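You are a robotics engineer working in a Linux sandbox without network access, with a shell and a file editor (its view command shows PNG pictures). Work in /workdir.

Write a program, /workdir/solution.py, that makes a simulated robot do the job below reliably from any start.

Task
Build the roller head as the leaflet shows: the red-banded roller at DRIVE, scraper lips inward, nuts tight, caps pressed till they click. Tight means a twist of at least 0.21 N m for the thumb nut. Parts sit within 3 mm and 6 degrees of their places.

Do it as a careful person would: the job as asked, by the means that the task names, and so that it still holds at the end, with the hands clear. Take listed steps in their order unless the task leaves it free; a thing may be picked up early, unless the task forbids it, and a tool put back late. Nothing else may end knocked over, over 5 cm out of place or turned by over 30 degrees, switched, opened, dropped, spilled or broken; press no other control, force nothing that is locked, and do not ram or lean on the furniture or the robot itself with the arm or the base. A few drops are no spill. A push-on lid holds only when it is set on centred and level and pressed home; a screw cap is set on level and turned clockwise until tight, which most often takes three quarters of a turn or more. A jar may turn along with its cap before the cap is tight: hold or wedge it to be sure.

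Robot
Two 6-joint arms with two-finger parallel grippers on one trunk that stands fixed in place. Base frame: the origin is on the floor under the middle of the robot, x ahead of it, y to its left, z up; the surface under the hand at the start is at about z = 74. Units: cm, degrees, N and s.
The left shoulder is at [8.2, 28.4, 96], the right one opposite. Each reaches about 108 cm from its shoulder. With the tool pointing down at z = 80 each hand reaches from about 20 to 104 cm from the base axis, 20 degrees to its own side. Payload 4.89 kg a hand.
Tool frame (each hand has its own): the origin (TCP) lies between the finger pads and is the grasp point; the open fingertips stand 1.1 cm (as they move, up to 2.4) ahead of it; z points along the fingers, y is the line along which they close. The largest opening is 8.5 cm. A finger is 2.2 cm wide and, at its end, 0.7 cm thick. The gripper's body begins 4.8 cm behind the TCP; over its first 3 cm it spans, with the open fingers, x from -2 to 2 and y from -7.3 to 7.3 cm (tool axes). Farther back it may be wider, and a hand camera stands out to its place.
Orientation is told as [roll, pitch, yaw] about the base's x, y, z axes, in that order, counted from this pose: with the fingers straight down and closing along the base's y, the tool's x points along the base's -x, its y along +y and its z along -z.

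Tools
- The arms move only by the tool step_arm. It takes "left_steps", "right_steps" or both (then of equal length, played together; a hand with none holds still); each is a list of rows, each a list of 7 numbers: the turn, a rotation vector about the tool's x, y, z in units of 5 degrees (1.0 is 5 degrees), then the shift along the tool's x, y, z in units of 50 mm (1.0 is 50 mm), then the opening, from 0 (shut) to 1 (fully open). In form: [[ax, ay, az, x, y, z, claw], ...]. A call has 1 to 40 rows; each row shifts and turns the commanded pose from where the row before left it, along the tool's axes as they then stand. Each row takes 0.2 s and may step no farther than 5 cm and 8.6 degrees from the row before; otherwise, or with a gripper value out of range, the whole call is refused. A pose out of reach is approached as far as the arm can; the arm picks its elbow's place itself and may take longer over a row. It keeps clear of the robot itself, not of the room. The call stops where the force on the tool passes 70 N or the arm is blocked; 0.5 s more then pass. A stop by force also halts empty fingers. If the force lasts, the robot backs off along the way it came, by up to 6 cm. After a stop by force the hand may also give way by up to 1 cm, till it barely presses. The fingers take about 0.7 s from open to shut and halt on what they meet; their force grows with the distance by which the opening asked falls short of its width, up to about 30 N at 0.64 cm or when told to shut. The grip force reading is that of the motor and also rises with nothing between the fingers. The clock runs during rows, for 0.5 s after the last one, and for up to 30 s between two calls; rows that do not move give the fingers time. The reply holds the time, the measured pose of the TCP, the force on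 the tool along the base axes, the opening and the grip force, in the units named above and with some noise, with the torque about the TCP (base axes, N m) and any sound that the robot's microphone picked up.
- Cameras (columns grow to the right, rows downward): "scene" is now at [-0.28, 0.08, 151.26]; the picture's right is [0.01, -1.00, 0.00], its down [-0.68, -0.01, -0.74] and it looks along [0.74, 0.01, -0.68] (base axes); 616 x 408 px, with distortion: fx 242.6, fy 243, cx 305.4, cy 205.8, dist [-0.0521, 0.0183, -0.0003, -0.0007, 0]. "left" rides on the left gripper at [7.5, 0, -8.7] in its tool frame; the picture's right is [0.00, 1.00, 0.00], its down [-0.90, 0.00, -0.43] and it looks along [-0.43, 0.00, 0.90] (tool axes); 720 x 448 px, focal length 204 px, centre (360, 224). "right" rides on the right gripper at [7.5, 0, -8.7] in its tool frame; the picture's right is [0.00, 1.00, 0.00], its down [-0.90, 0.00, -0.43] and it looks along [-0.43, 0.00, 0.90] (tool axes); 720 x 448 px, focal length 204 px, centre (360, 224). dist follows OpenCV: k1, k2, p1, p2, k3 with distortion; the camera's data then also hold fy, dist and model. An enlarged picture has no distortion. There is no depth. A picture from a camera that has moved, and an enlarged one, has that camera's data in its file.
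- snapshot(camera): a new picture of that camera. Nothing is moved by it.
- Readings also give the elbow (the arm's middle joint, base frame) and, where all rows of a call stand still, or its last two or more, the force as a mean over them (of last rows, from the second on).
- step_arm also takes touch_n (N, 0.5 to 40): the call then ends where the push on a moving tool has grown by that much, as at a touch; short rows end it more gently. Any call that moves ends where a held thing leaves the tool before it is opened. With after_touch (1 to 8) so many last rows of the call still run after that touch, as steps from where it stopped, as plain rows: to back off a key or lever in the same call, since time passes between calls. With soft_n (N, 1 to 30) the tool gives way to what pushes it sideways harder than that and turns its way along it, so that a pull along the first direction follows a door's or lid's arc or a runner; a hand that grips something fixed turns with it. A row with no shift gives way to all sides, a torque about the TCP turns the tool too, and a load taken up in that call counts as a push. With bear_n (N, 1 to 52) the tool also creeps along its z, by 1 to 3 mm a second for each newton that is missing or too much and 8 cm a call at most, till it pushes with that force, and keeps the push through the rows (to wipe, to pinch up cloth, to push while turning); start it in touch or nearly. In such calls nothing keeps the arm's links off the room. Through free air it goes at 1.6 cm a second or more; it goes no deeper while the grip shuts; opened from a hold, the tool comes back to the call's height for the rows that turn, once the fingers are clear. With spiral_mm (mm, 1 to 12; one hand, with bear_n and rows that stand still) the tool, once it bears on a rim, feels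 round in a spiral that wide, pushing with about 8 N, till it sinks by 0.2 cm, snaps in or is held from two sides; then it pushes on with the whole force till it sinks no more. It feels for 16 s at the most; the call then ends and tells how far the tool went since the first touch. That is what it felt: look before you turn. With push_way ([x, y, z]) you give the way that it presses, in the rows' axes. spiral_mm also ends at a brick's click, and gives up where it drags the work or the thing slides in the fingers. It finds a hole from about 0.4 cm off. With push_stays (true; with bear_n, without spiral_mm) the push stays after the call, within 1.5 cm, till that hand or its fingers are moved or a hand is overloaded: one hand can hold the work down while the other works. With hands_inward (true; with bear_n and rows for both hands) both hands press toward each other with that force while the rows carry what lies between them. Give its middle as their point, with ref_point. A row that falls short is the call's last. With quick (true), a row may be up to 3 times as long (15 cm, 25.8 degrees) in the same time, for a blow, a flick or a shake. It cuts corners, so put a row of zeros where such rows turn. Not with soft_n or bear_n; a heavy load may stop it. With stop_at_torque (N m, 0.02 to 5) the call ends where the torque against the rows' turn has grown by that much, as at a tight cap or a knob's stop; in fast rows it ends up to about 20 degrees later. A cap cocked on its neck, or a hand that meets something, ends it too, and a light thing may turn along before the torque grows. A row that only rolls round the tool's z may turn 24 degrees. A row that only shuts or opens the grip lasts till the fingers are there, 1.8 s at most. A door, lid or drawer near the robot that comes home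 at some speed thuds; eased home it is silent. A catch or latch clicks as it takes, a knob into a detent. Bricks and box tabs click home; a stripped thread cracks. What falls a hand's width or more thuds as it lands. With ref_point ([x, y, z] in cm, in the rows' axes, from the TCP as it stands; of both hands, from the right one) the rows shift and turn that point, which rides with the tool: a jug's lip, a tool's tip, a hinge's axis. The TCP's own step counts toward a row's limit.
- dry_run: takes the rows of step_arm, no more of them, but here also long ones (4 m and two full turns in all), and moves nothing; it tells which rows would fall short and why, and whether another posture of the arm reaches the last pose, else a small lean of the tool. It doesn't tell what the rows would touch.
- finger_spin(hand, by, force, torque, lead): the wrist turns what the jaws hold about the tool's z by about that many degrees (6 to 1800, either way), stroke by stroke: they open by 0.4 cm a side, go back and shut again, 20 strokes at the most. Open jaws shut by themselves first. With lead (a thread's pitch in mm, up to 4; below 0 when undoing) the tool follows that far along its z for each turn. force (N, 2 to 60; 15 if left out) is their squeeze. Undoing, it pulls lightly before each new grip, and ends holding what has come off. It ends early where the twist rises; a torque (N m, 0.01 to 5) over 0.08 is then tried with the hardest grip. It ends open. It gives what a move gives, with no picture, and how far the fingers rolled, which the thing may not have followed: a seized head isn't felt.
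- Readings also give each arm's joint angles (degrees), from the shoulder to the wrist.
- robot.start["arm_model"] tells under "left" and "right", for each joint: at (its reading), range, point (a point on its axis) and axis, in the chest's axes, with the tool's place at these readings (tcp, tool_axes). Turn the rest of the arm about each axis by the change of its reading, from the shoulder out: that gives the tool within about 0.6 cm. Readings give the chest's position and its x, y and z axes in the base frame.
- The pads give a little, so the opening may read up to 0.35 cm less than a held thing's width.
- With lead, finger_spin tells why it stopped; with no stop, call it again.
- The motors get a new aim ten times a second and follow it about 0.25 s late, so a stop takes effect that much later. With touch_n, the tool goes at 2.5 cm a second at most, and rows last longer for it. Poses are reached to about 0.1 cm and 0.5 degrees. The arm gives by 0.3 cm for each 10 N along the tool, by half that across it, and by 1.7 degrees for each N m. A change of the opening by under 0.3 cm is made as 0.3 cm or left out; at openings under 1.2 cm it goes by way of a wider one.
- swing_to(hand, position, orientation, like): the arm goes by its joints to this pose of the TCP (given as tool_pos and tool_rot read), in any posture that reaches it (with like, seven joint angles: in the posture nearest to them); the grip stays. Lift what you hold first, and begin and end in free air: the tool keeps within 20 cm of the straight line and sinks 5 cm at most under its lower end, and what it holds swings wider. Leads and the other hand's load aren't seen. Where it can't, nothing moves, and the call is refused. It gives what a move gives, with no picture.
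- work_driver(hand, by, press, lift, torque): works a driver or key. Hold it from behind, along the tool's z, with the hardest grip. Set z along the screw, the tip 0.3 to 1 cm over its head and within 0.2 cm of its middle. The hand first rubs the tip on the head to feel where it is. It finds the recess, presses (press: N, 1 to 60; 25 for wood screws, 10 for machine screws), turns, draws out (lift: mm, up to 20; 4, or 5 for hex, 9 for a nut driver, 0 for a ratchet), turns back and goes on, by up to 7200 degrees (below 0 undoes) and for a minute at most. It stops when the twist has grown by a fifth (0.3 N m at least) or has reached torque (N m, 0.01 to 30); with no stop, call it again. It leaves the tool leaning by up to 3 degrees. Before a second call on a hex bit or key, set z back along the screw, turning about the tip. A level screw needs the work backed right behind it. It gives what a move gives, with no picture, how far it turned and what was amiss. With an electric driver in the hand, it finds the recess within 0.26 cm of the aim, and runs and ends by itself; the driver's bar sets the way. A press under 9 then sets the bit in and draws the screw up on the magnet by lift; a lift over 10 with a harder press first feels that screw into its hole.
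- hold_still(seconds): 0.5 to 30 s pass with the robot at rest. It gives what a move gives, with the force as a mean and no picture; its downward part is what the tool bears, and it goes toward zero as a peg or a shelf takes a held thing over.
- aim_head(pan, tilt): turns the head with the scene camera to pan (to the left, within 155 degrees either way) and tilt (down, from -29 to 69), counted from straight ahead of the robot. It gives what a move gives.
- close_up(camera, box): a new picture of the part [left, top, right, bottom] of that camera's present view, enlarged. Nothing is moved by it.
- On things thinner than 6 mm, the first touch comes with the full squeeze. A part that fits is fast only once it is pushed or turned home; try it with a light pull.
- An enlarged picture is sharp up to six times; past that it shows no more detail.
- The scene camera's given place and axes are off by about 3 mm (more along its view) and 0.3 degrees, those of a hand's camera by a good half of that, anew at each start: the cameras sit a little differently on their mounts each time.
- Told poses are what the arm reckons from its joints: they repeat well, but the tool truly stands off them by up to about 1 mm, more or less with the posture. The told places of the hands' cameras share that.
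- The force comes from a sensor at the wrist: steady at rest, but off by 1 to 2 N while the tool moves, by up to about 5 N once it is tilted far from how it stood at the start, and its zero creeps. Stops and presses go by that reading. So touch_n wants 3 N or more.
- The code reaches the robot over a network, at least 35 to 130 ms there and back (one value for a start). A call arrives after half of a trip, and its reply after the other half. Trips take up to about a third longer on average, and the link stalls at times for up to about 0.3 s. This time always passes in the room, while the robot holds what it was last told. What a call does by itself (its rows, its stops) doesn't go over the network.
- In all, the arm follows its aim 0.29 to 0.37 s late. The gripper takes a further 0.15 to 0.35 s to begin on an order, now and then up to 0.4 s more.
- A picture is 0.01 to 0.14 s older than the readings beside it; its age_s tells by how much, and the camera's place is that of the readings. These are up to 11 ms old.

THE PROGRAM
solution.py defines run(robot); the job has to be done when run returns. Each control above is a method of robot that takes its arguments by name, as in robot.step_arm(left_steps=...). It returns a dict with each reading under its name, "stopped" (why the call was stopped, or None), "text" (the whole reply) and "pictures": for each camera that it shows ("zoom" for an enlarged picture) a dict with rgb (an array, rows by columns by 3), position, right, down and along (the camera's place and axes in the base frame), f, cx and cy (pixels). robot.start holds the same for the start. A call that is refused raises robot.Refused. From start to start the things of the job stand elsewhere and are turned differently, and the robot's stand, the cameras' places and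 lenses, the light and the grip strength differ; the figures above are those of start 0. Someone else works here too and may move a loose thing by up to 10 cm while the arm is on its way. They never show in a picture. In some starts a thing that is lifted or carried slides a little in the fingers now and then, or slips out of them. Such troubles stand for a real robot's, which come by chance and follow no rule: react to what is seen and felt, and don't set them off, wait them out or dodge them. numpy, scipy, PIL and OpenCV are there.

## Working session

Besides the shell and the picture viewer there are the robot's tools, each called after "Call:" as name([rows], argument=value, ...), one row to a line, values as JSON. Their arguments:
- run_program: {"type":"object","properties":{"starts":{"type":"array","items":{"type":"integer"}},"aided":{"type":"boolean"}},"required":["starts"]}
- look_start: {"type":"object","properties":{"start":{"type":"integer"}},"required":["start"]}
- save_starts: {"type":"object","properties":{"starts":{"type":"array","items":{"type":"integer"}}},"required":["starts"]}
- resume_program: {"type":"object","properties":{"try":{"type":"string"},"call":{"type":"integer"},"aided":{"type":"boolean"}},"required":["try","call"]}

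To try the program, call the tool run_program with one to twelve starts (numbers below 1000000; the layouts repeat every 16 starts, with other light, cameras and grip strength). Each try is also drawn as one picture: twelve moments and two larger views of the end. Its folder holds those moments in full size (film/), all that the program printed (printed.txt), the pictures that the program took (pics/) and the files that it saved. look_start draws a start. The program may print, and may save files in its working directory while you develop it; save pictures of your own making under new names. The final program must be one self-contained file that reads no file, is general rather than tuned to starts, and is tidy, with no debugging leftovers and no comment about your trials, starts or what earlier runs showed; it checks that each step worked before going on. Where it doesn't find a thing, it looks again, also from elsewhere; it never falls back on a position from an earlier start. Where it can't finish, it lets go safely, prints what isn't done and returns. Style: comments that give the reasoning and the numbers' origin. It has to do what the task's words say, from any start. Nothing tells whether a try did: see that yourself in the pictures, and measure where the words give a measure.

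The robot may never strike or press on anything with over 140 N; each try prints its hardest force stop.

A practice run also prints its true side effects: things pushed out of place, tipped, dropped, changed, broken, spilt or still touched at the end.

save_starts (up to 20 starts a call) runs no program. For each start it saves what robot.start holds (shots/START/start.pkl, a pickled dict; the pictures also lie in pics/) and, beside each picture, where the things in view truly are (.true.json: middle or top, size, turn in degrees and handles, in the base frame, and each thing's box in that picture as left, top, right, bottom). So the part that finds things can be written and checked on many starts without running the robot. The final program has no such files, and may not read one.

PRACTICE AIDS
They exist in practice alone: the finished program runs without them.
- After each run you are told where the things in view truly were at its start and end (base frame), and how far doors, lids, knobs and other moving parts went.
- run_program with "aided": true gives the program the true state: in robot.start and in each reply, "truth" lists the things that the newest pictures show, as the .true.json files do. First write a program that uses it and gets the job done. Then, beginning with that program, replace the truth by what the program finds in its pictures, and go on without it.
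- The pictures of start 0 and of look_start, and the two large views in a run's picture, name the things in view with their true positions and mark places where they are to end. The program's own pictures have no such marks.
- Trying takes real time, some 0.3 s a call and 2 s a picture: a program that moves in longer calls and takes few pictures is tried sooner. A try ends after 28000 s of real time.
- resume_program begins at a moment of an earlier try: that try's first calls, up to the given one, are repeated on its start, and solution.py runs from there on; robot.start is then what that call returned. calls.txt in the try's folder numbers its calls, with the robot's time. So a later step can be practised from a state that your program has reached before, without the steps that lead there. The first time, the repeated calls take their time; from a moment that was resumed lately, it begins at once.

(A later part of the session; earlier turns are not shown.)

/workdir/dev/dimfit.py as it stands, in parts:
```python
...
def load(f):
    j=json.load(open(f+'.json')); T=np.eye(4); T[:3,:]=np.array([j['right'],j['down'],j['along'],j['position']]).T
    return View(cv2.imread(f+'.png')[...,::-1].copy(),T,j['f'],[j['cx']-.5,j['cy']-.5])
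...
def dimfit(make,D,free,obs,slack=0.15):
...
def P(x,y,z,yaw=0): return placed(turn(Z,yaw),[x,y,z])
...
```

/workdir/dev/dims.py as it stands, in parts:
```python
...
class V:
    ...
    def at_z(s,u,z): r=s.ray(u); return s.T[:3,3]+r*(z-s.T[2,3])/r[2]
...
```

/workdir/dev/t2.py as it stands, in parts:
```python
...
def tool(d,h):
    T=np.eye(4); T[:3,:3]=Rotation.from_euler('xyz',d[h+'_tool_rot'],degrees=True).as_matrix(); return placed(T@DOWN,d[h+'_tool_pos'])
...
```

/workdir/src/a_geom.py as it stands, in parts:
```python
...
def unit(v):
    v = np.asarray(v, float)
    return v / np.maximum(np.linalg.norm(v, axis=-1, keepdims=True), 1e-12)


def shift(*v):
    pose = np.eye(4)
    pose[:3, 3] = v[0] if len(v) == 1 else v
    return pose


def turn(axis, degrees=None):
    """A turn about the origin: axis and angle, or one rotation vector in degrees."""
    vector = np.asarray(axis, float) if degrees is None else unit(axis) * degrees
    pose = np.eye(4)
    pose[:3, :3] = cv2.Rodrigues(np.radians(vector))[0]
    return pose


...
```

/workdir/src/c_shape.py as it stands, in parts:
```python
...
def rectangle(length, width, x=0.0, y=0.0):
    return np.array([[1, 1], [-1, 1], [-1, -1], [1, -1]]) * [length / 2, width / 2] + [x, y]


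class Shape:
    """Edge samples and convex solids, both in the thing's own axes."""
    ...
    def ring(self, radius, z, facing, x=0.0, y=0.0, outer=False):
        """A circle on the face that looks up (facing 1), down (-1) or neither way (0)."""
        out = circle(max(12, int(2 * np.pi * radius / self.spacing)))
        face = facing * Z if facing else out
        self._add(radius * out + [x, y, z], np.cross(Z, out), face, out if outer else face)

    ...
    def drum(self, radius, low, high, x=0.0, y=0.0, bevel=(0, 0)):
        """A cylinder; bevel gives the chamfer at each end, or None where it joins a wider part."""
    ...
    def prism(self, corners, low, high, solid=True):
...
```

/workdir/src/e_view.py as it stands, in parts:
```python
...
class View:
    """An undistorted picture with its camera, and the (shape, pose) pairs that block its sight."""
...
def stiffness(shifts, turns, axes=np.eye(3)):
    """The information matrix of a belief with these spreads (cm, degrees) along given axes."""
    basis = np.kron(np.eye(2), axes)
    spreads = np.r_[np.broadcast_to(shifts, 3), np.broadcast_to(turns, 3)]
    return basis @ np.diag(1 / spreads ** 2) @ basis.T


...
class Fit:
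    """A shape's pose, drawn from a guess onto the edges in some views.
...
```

View /workdir/dev/a.png

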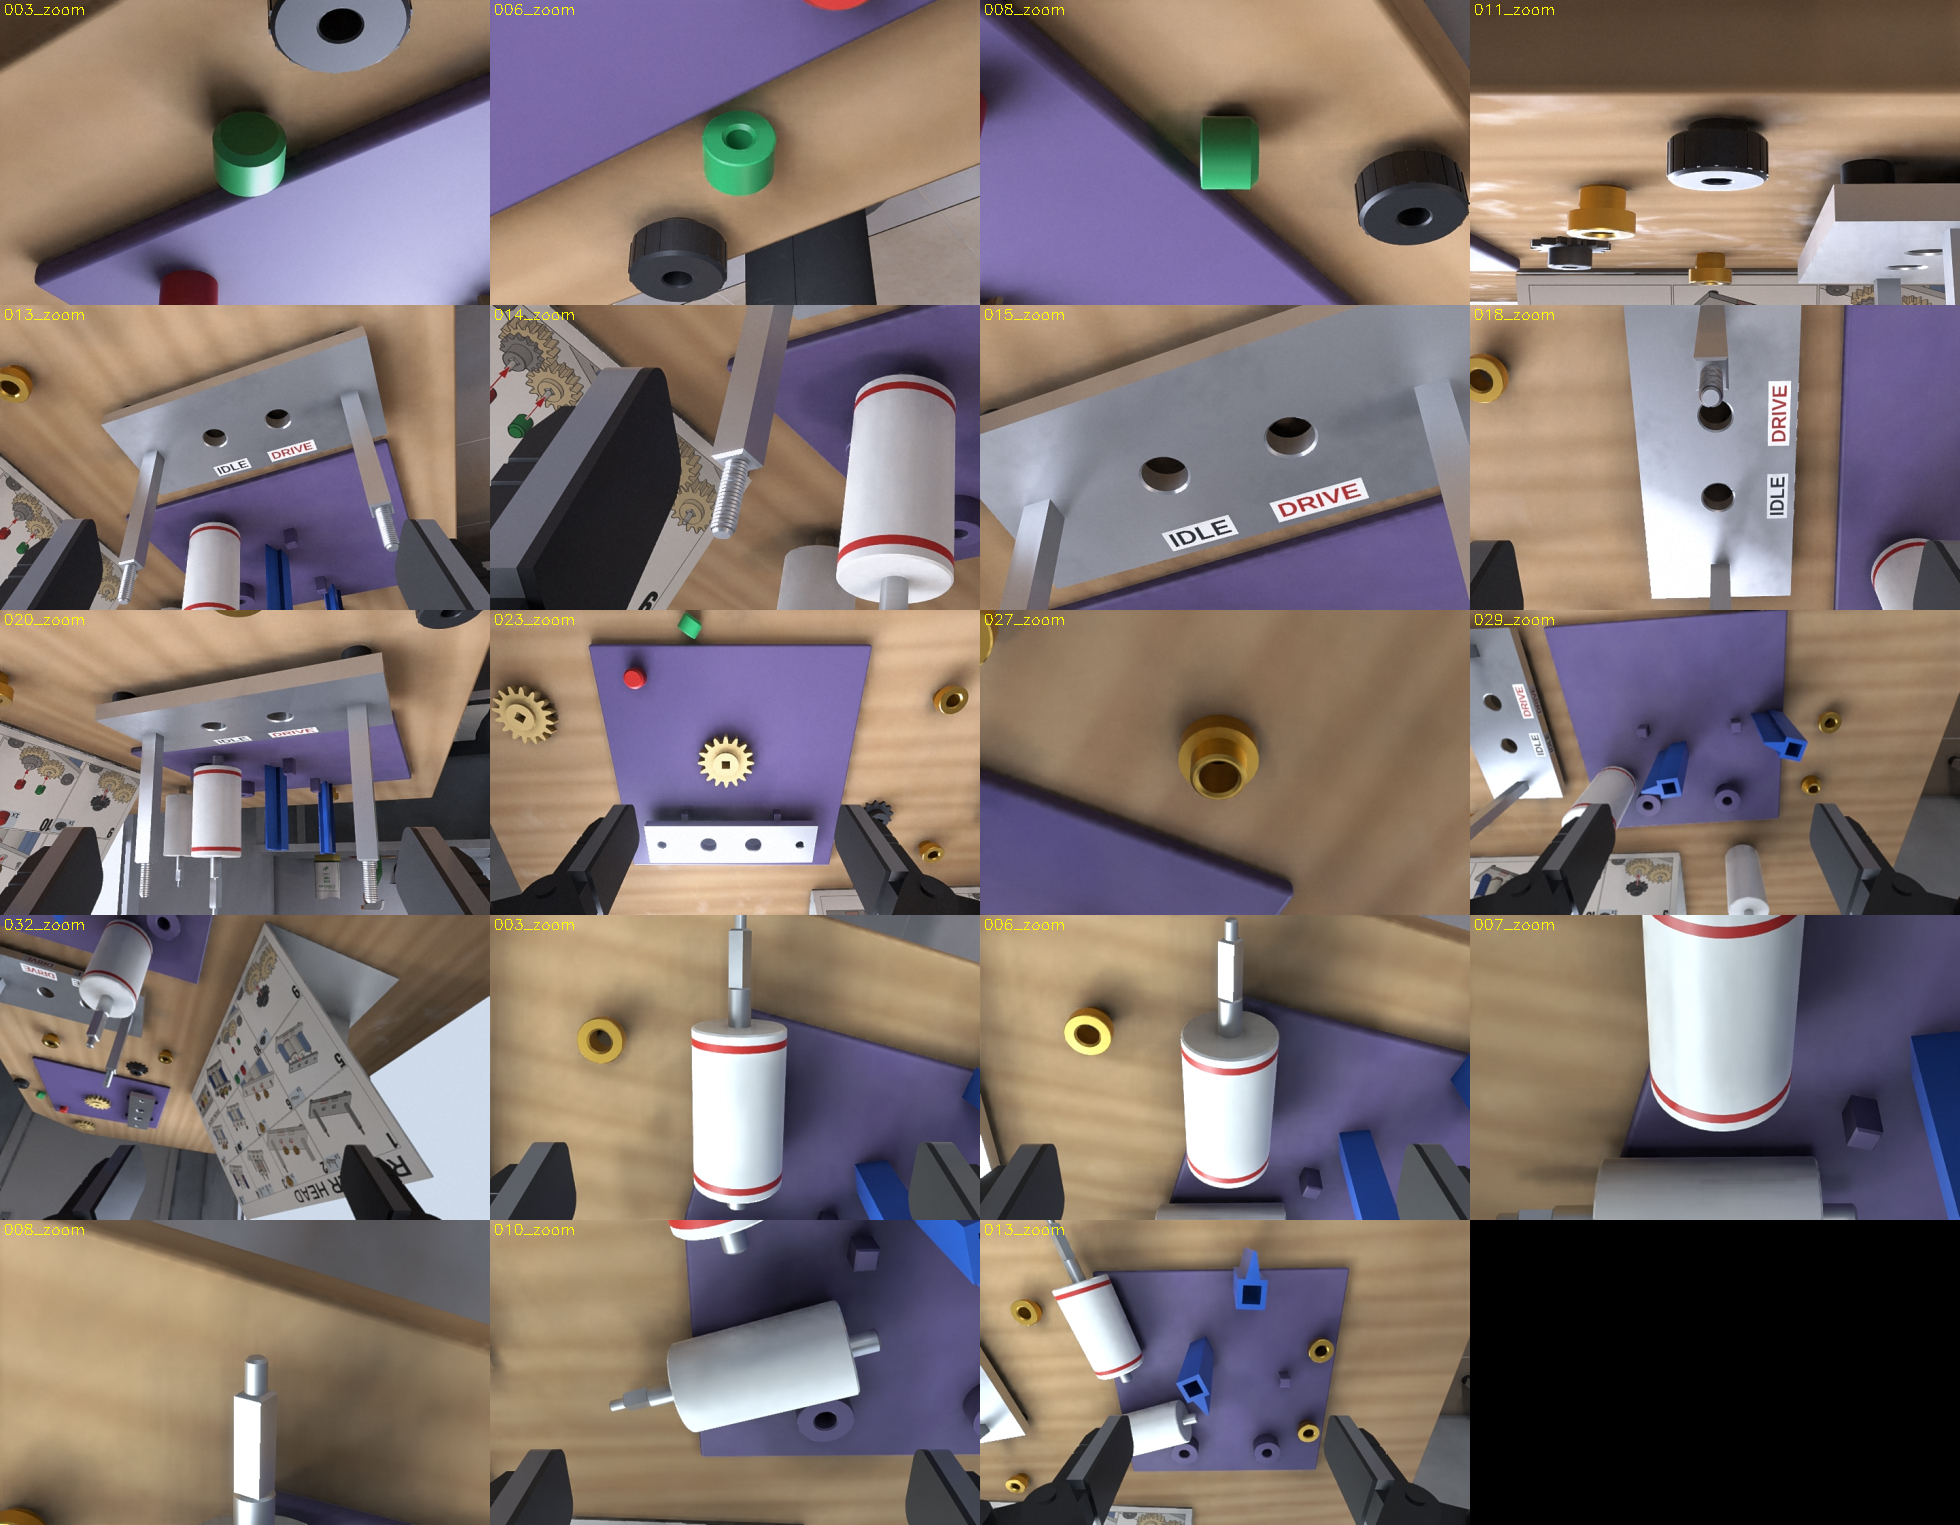

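```bash
cd /workdir; cat > dev/dimfit2.py <<'E'
import sys; sys.path.insert(0,'dev')
from dimfit import *
A=lambda i:load('runs/003_start0/pics/%03d_zoom'%i); B=lambda i:load('runs/006_start14/pics/%03d_zoom'%i); C=lambda i:load('runs/006_start13/pics/%03d_zoom'%i); ims=[]
def do(make,D,fixed,obs,slack=.15,n=1):
    print(make.__name__,end=' '); ims.extend(dimfit(make,D,[k for k in D if k not in fixed],obs,slack)[-n:])
def bush(D):
    s=Shape(.08); s.drum(D['R'],D['h'],D['H'],bevel=(0,D['c'])); s.drum(D['r'],0,D['h'],bevel=(D['c2'],None)); s.ring(D['b'],D['H'],1); s.ring(D['b2'],0,-1); return s
def nut(D):
    s=Shape(.08); s.drum(D['R'],D['l'],D['h'],bevel=(D['c1'],D['c'])); s.drum(D['r'],0,D['l'],bevel=(0,None)); s.ring(D['b'],D['h'],1); return s
def cap(D):
    s=Shape(.08); s.drum(D['R'],0,D['h'],bevel=(0,D['c'])); s.ring(D['b'],0,-1); return s
def frame(D):
    s=Shape(.1207); s.prism(rectangle(D['L'],D['W']),D['f'],D['g'])
    for g in(1,-1):
        s.ring(D['R'],D['g'],1,g*D['a']); s.prism(rectangle(D['s'],D['s'],g*D['p']),D['g'],D['t']); s.drum(D['r'],D['t'],D['T'],g*D['p'],bevel=(None,D['c']))
    return s
def roller(D):
    s=Shape(.1007); s.drum(D['j'],0,D['b0'],bevel=(D['c0'],None)); s.drum(2.5,D['b0'],D['b1'],bevel=(D['c'],D['c'])); s.drum(D['j'],D['b1'],D['s0'],bevel=(None,D['c2'])); s.prism(rectangle(D['q'],D['q']),D['s0'],D['s1']); s.drum(D['p'],D['s1'],D['T'],bevel=(None,D['c3']))
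    if 'k' in D:
        for z in (D['b0']+D['k'],D['b0']+D['k2'],D['b1']-D['k'],D['b1']-D['k2']): s.ring(2.5,z,0)
    return s
do(bush,dict(R=1.3,h=1.0,H=1.8,c=.05,r=.9,c2=.05,b=.745,b2=.75),['R','H'],[(A(35),P(69.4,28.9,74)),(A(38),P(69.4,28.9,74)),(B(11),P(77.2,-13.5,74)),(B(27),P(90.7,37.3,75.8)@turn(X,180))],.1,2)
do(nut,dict(R=1.38,h=1.6,c=.1,c1=.1,l=.4,r=.85,b=.45),['h'],[(A(16),P(75.5,-5,74)),(A(18),P(75.5,-5,74)),(B(11),P(68.7,-9.1,74))],.1)
best=max(((Fit(cap(dict(R=.9,h=1.4,c=.2,b=.4)),g,[B(6),B(3),B(8)],.15,stiffness(.3,5)),g) for g in [P(70.9,-38,74.9,a)@turn(Y,90)@shift(0,0,-.7) for a in range(0,360,15)]),key=lambda t:t[0].score)[0]
do(cap,dict(R=.9,h=1.4,c=.2,b=.4),['R'],[(B(i),best.pose) for i in(3,8,6)],.1)
f0=P(83.6,3.6,74,-92); f1=P(81.6,-.6,74,-178)
do(frame,dict(L=20,W=9,f=1,g=2.2,R=1,a=2.6,s=1.2,p=8,t=12.1,r=.39,T=14.6,c=.1),['L','T'],[(A(26),f0),(A(29),f0),(A(28),f0)]+[(B(i),f1) for i in(13,14,15,18,20)],.2)
def rf(D,vs,c,L):
    S=roller(D); o=[]
    for a in range(0,360,6):
        g=P(*c,a)@turn(Y,90)@shift(0,0,-L/2); o.append((Fit(S,g,vs[:1],.2,stiffness(.3,[2,2,2]),200).score,a))
    a=max(o)[1]; print(a)
    return max((Fit(S,P(*c,a)@turn(Y,90)@turn(Z,b)@shift(0,0,-L/2),vs,.2,stiffness(.3,5)) for b in range(0,90,15)),key=lambda f:f.score).pose
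D=dict(j=.6,b0=1.7,b1=10.55,c=.1,s0=12.6,c2=.08,q=.8,s1=15.4,p=.3,T=16.4,c3=.08,c0=.1,k=.4,k2=.8)
g=rf(D,[C(3),C(6)],(79.8,28.1,77.3),16.4)
do(roller,D,['T'],[(A(i),P(101.7,35.9,74,124)) for i in(45,47,46)]+[(C(i),g) for i in(6,7,8,3)],.1,2)
D=dict(j=.6,b0=1.7,b1=10.55,c=.1,s0=12.6,c2=.08,q=.8,s1=14,p=.3,T=15,c3=.08,c0=.1)
g=rf(D,[C(10)],(94.7,30.4,77.3),15)
do(roller,D,['T'],[(A(48),P(90.1,44.8,74.8,27)),(C(10),g)],.1,2)
cv2.imwrite('dev/a.png',np.vstack([np.hstack(ims[i:i+3]) for i in (0,3,6)]))
v=B(23); print('right mat',v.at_z(np.array([[146,50],[560,52],[502,372],[198,372]]),74.8).round(2).tolist(),'rails',v.at_z(np.array([[287,297],[421,299]]),75.8).round(2).tolist())
v=C(13); print('left mat',v.at_z(np.array([[168,76],[541,70],[495,366],[227,366]]),74.8).round(2).tolist(),'pegs',v.at_z(np.array([[448,235]]),76).round(2).tolist(),v.at_z(np.array([[301,342],[422,341]]),76).round(2).tolist())
v=B(29); print('left mat',v.at_z(np.array([[110,27],[465,2],[452,305]]),74.8).round(2).tolist(),'pegs',v.at_z(np.array([[255,178],[391,169]]),76).round(2).tolist(),v.at_z(np.array([[262,286],[378,280]]),76).round(2).tolist())
v=A(40); print('peg',v.at_z(np.array([[90,181],[122,181],[122,212],[90,212]]),76).round(2).tolist())
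E
python3 dev/dimfit2.py | sed 's/\] \[\[.*$/]/'
```

```text
bush {'h': 1.003, 'c': 0.02, 'r': 0.898, 'c2': 0.092, 'b': 0.751, 'b2': 0.783} [0.81 0.71 0.61 0.69]
nut {'R': 1.404, 'c': 0.101, 'c1': 0.079, 'l': 0.379, 'r': 0.854, 'b': 0.463} [0.95 0.8  0.72]
cap {'h': 1.384, 'c': 0.199, 'b': 0.43} [0.84 0.77 0.74]
frame {'W': 9.028, 'f': 1.005, 'g': 2.205, 'R': 1.0, 'a': 2.6, 's': 1.205, 'p': 7.997, 't': 12.101, 'r': 0.376, 'c': 0.107} [0.84 0.83 0.88 0.82 0.78 0.88 0.89 0.76]
192
roller {'j': 0.595, 'b0': 1.695, 'b1': 10.514, 'c': 0.001, 's0': 12.557, 'c2': -0.0, 'q': 0.843, 's1': 15.423, 'p': 0.292, 'c3': 0.057, 'c0': 0.107, 'k': 0.414, 'k2': 0.807} [0.79 0.9  0.85 0.86 0.97 0.73 0.85]
282
roller {'j': 0.598, 'b0': 1.526, 'b1': 10.612, 'c': 0.101, 's0': 12.644, 'c2': 0.104, 'q': 0.828, 's1': 13.989, 'p': 0.302, 'c3': 0.089, 'c0': 0.123} [0.75 0.76]Traceback (most recent call last):
  File "/workdir/dev/dimfit2.py", line 41, in <module>
    v=B(23); print('right mat',v.at_z(np.array([[146,50],[560,52],[502,372],[198,372]]),74.8).round(2).tolist(),'rails',v.at_z(np.array([[287,297],[421,299]]),75.8).round(2).tolist())
                               ^^^^^^
AttributeError: 'View' object has no attribute 'at_z'
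```

View /workdir/dev/a.png

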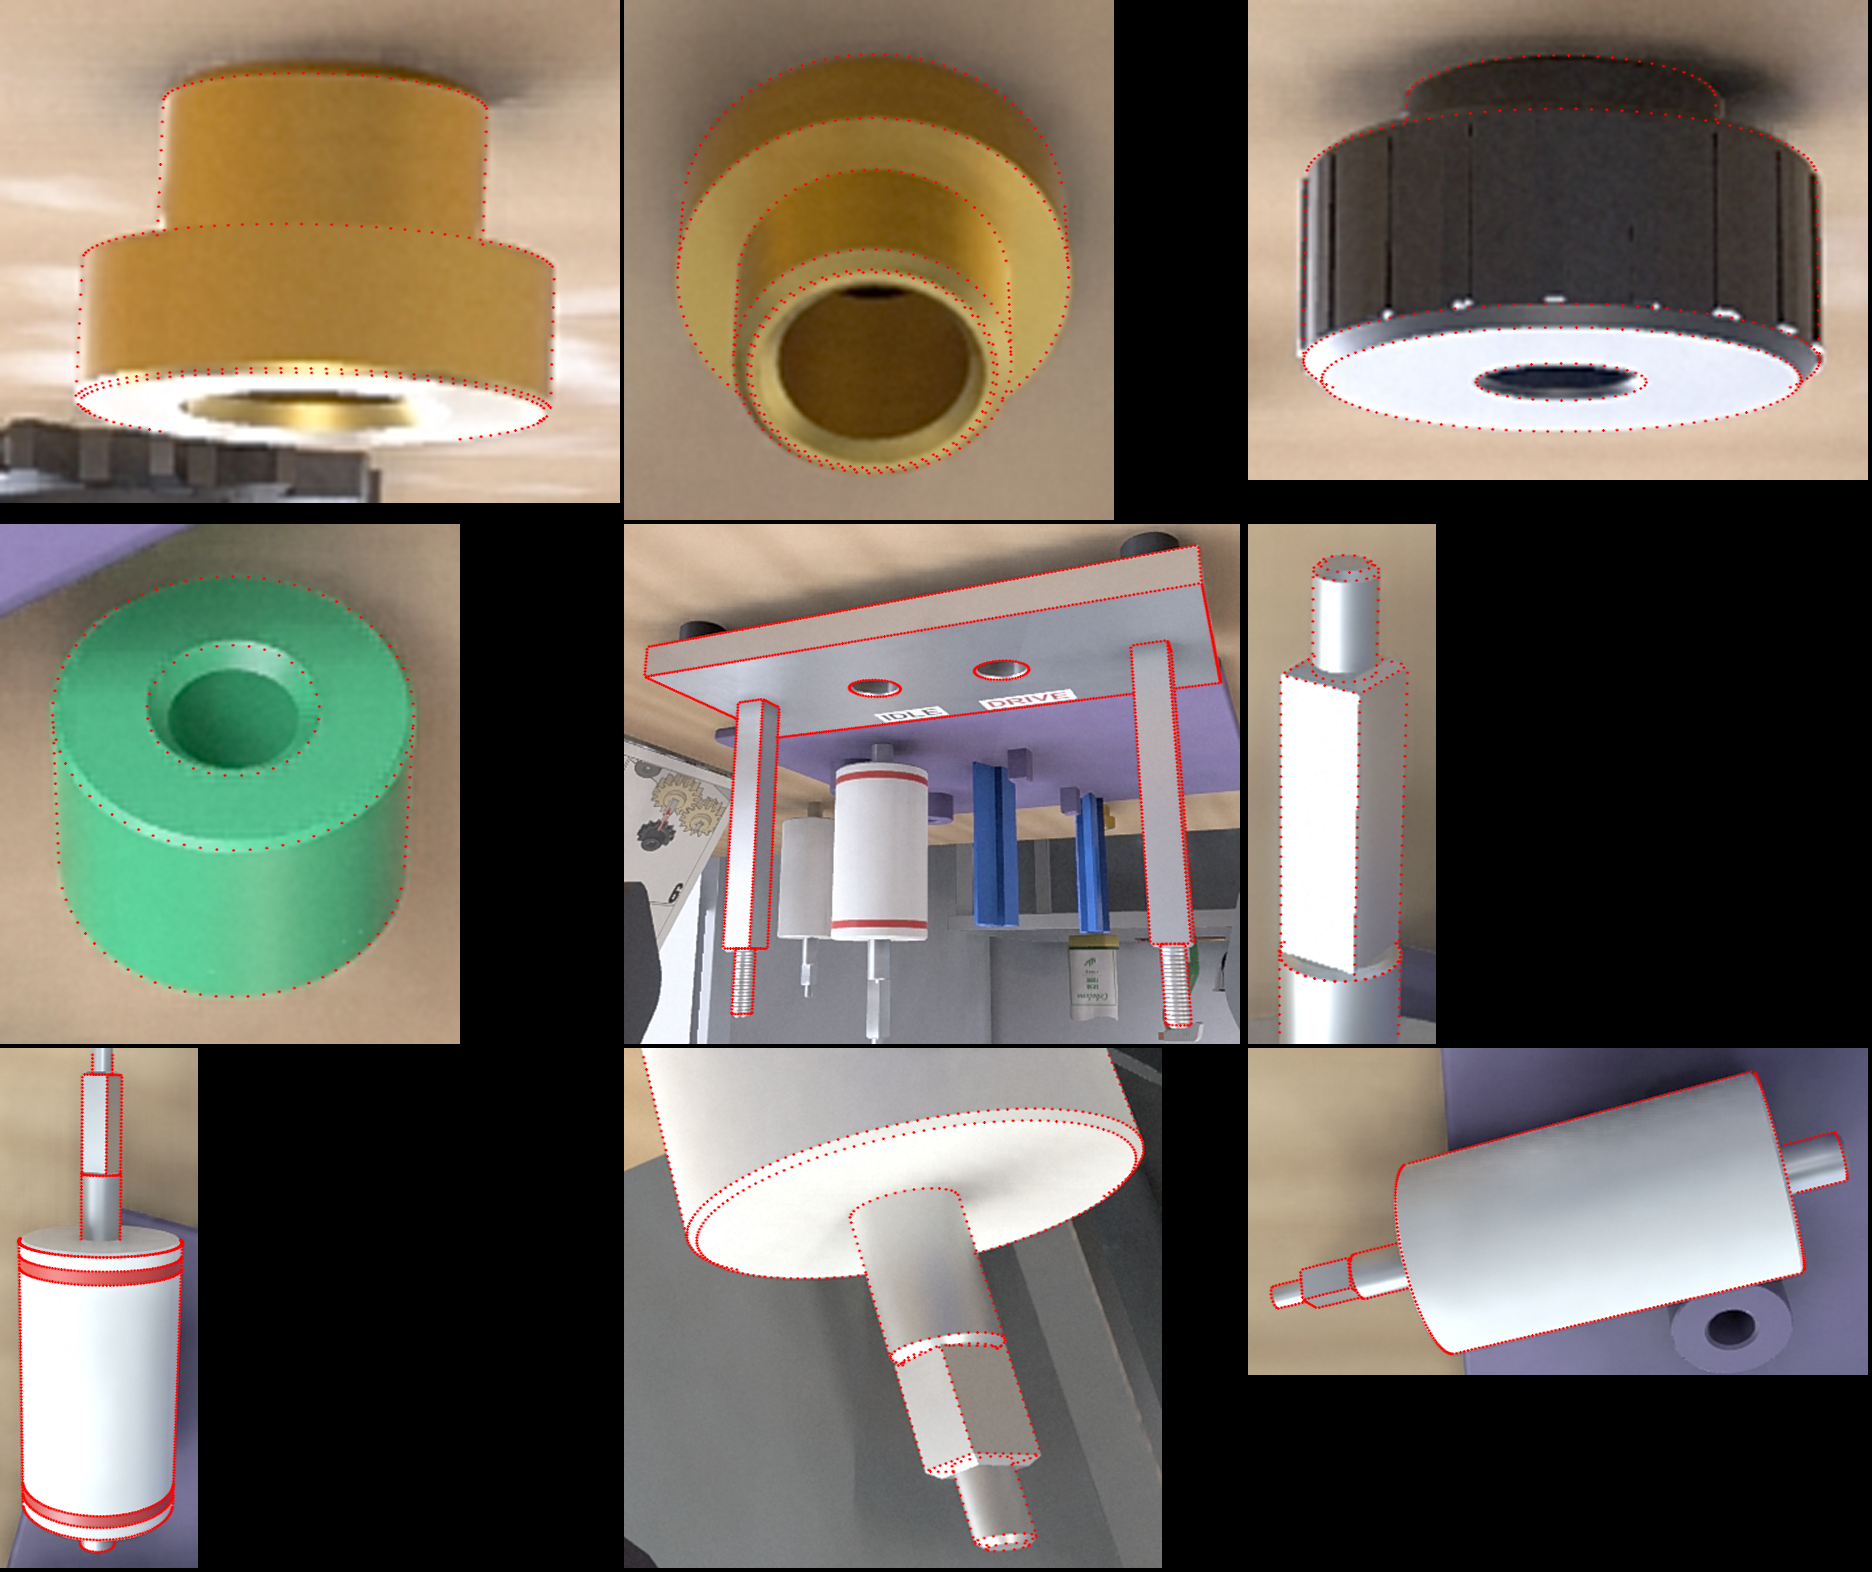

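```bash
cd /workdir
cat > dev/t3.py <<'E'
import sys,pickle; sys.path.insert(0,'dev')
from dimfit import *
View.at_z=View.at_height
A=lambda i:load('runs/003_start0/pics/%03d_zoom'%i); B=lambda i:load('runs/006_start14/pics/%03d_zoom'%i); C=lambda i:load('runs/006_start13/pics/%03d_zoom'%i)
def rel(c,p):
    o=c[:,:2].mean(0); ex=unit((c[2]+c[3]-c[0]-c[1])[:2]); ey=np.array([-ex[1],ex[0]]); return ((p[:,:2]-o)@np.array([ex,ey]).T).round(2).tolist()
v=B(23); c=v.at_z(np.array([[146,50],[560,52],[502,372],[198,372]]),74.8); print('right mat',rel(c,c),'rails',rel(c,v.at_z(np.array([[287,297],[421,299]]),75.8)),'gear',rel(c,np.array([[83.7,-35,0],[93.7,-34.5,0]])))
v=C(13); c=v.at_z(np.array([[168,76],[541,70],[495,366],[227,366]]),74.8); print('left mat',rel(c,c),'pegs',rel(c,v.at_z(np.array([[448,235]]),76.2)),rel(c,v.at_z(np.array([[301,342],[422,341]]),76.2)))
v=B(29); c=v.at_z(np.array([[110,27],[465,2],[452,305],[190,318]]),74.8); print('left mat',rel(c,c),'pegs',rel(c,v.at_z(np.array([[255,178],[391,169]]),76.2)),rel(c,v.at_z(np.array([[262,286],[378,280]]),76.2)))
v=A(40); print('peg',v.at_z(np.array([[90,181],[122,181],[122,212],[90,212]]),76.2).round(2).tolist())
def mosaic(log):
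    ps=[r['pictures']['zoom'] for r in log if 'zoom' in r['pictures'] and 'hand' not in r]
    print([(p['f'],p['cx'],p['cy'],p['rgb'].shape) for p in ps])
    cx=max(p['cx'] for p in ps); cy=max(p['cy'] for p in ps); W=int(cx-min(p['cx'] for p in ps))+616; H=int(cy-min(p['cy'] for p in ps))+408
    im=np.zeros((H+2,W+2,3),np.uint8)
    for p in ps:
        x,y=int(round(cx-p['cx'])),int(round(cy-p['cy'])); h,w=p['rgb'].shape[:2]; im[y:y+h,x:x+w]=p['rgb']
    return im
s,log=pickle.load(open('runs/005_start1/data.pkl','rb')); cv2.imwrite('dev/a.png',mosaic(log)[...,::-1])
E
python3 dev/t3.py
```

```text
right mat [[-13.01, -12.69], [-13.32, 12.69], [12.97, 13.52], [13.36, -13.52]] rails [[4.45, -4.95], [4.48, 5.46]] gear [[-1.93, -0.48], [8.06, 0.19]]
left mat [[-13.17, -12.53], [-13.08, 12.53], [13.38, 12.73], [12.87, -12.73]] pegs [[-1.47, 6.9]] [[8.82, -5.18], [8.92, 5.4]]
left mat [[-12.94, -12.7], [-13.23, 12.7], [13.01, 12.99], [13.16, -12.99]] pegs [[-1.52, -3.77], [-1.7, 7.17]] [[8.83, -4.82], [8.76, 5.79]]
peg [[83.72, 28.79, 76.2], [83.72, 29.79, 76.2], [84.7, 29.78, 76.2], [84.7, 28.77, 76.2]]
[(1312.2, 982.1, 376.7, (411, 616, 3)), (1352.4, 388.6, 379.0, (411, 616, 3)), (1322.7, -211.7, 377.5, (411, 616, 3)), (1272.7, -784.2, 373.5, (411, 616, 3)), (1310.5, 981.6, -15.6, (411, 616, 3)), (1350.5, 388.5, -18.4, (411, 616, 3)), (1320.1, -211.3, -16.4, (411, 616, 3)), (1271.1, -783.2, -12.1, (411, 616, 3))]Traceback (most recent call last):
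  File "/workdir/dev/t3.py", line 19, in <module>
    s,log=pickle.load(open('runs/005_start1/data.pkl','rb')); cv2.imwrite('dev/a.png',mosaic(log)[...,::-1])
                                                                                      ~~~~~~^^^^^
  File "/workdir/dev/t3.py", line 17, in mosaic
    x,y=int(round(cx-p['cx'])),int(round(cy-p['cy'])); h,w=p['rgb'].shape[:2]; im[y:y+h,x:x+w]=p['rgb']
                                                                               ~~^^^^^^^^^^^^^
ValueError: could not broadcast input array from shape (411,616,3) into shape (410,616,3)
```

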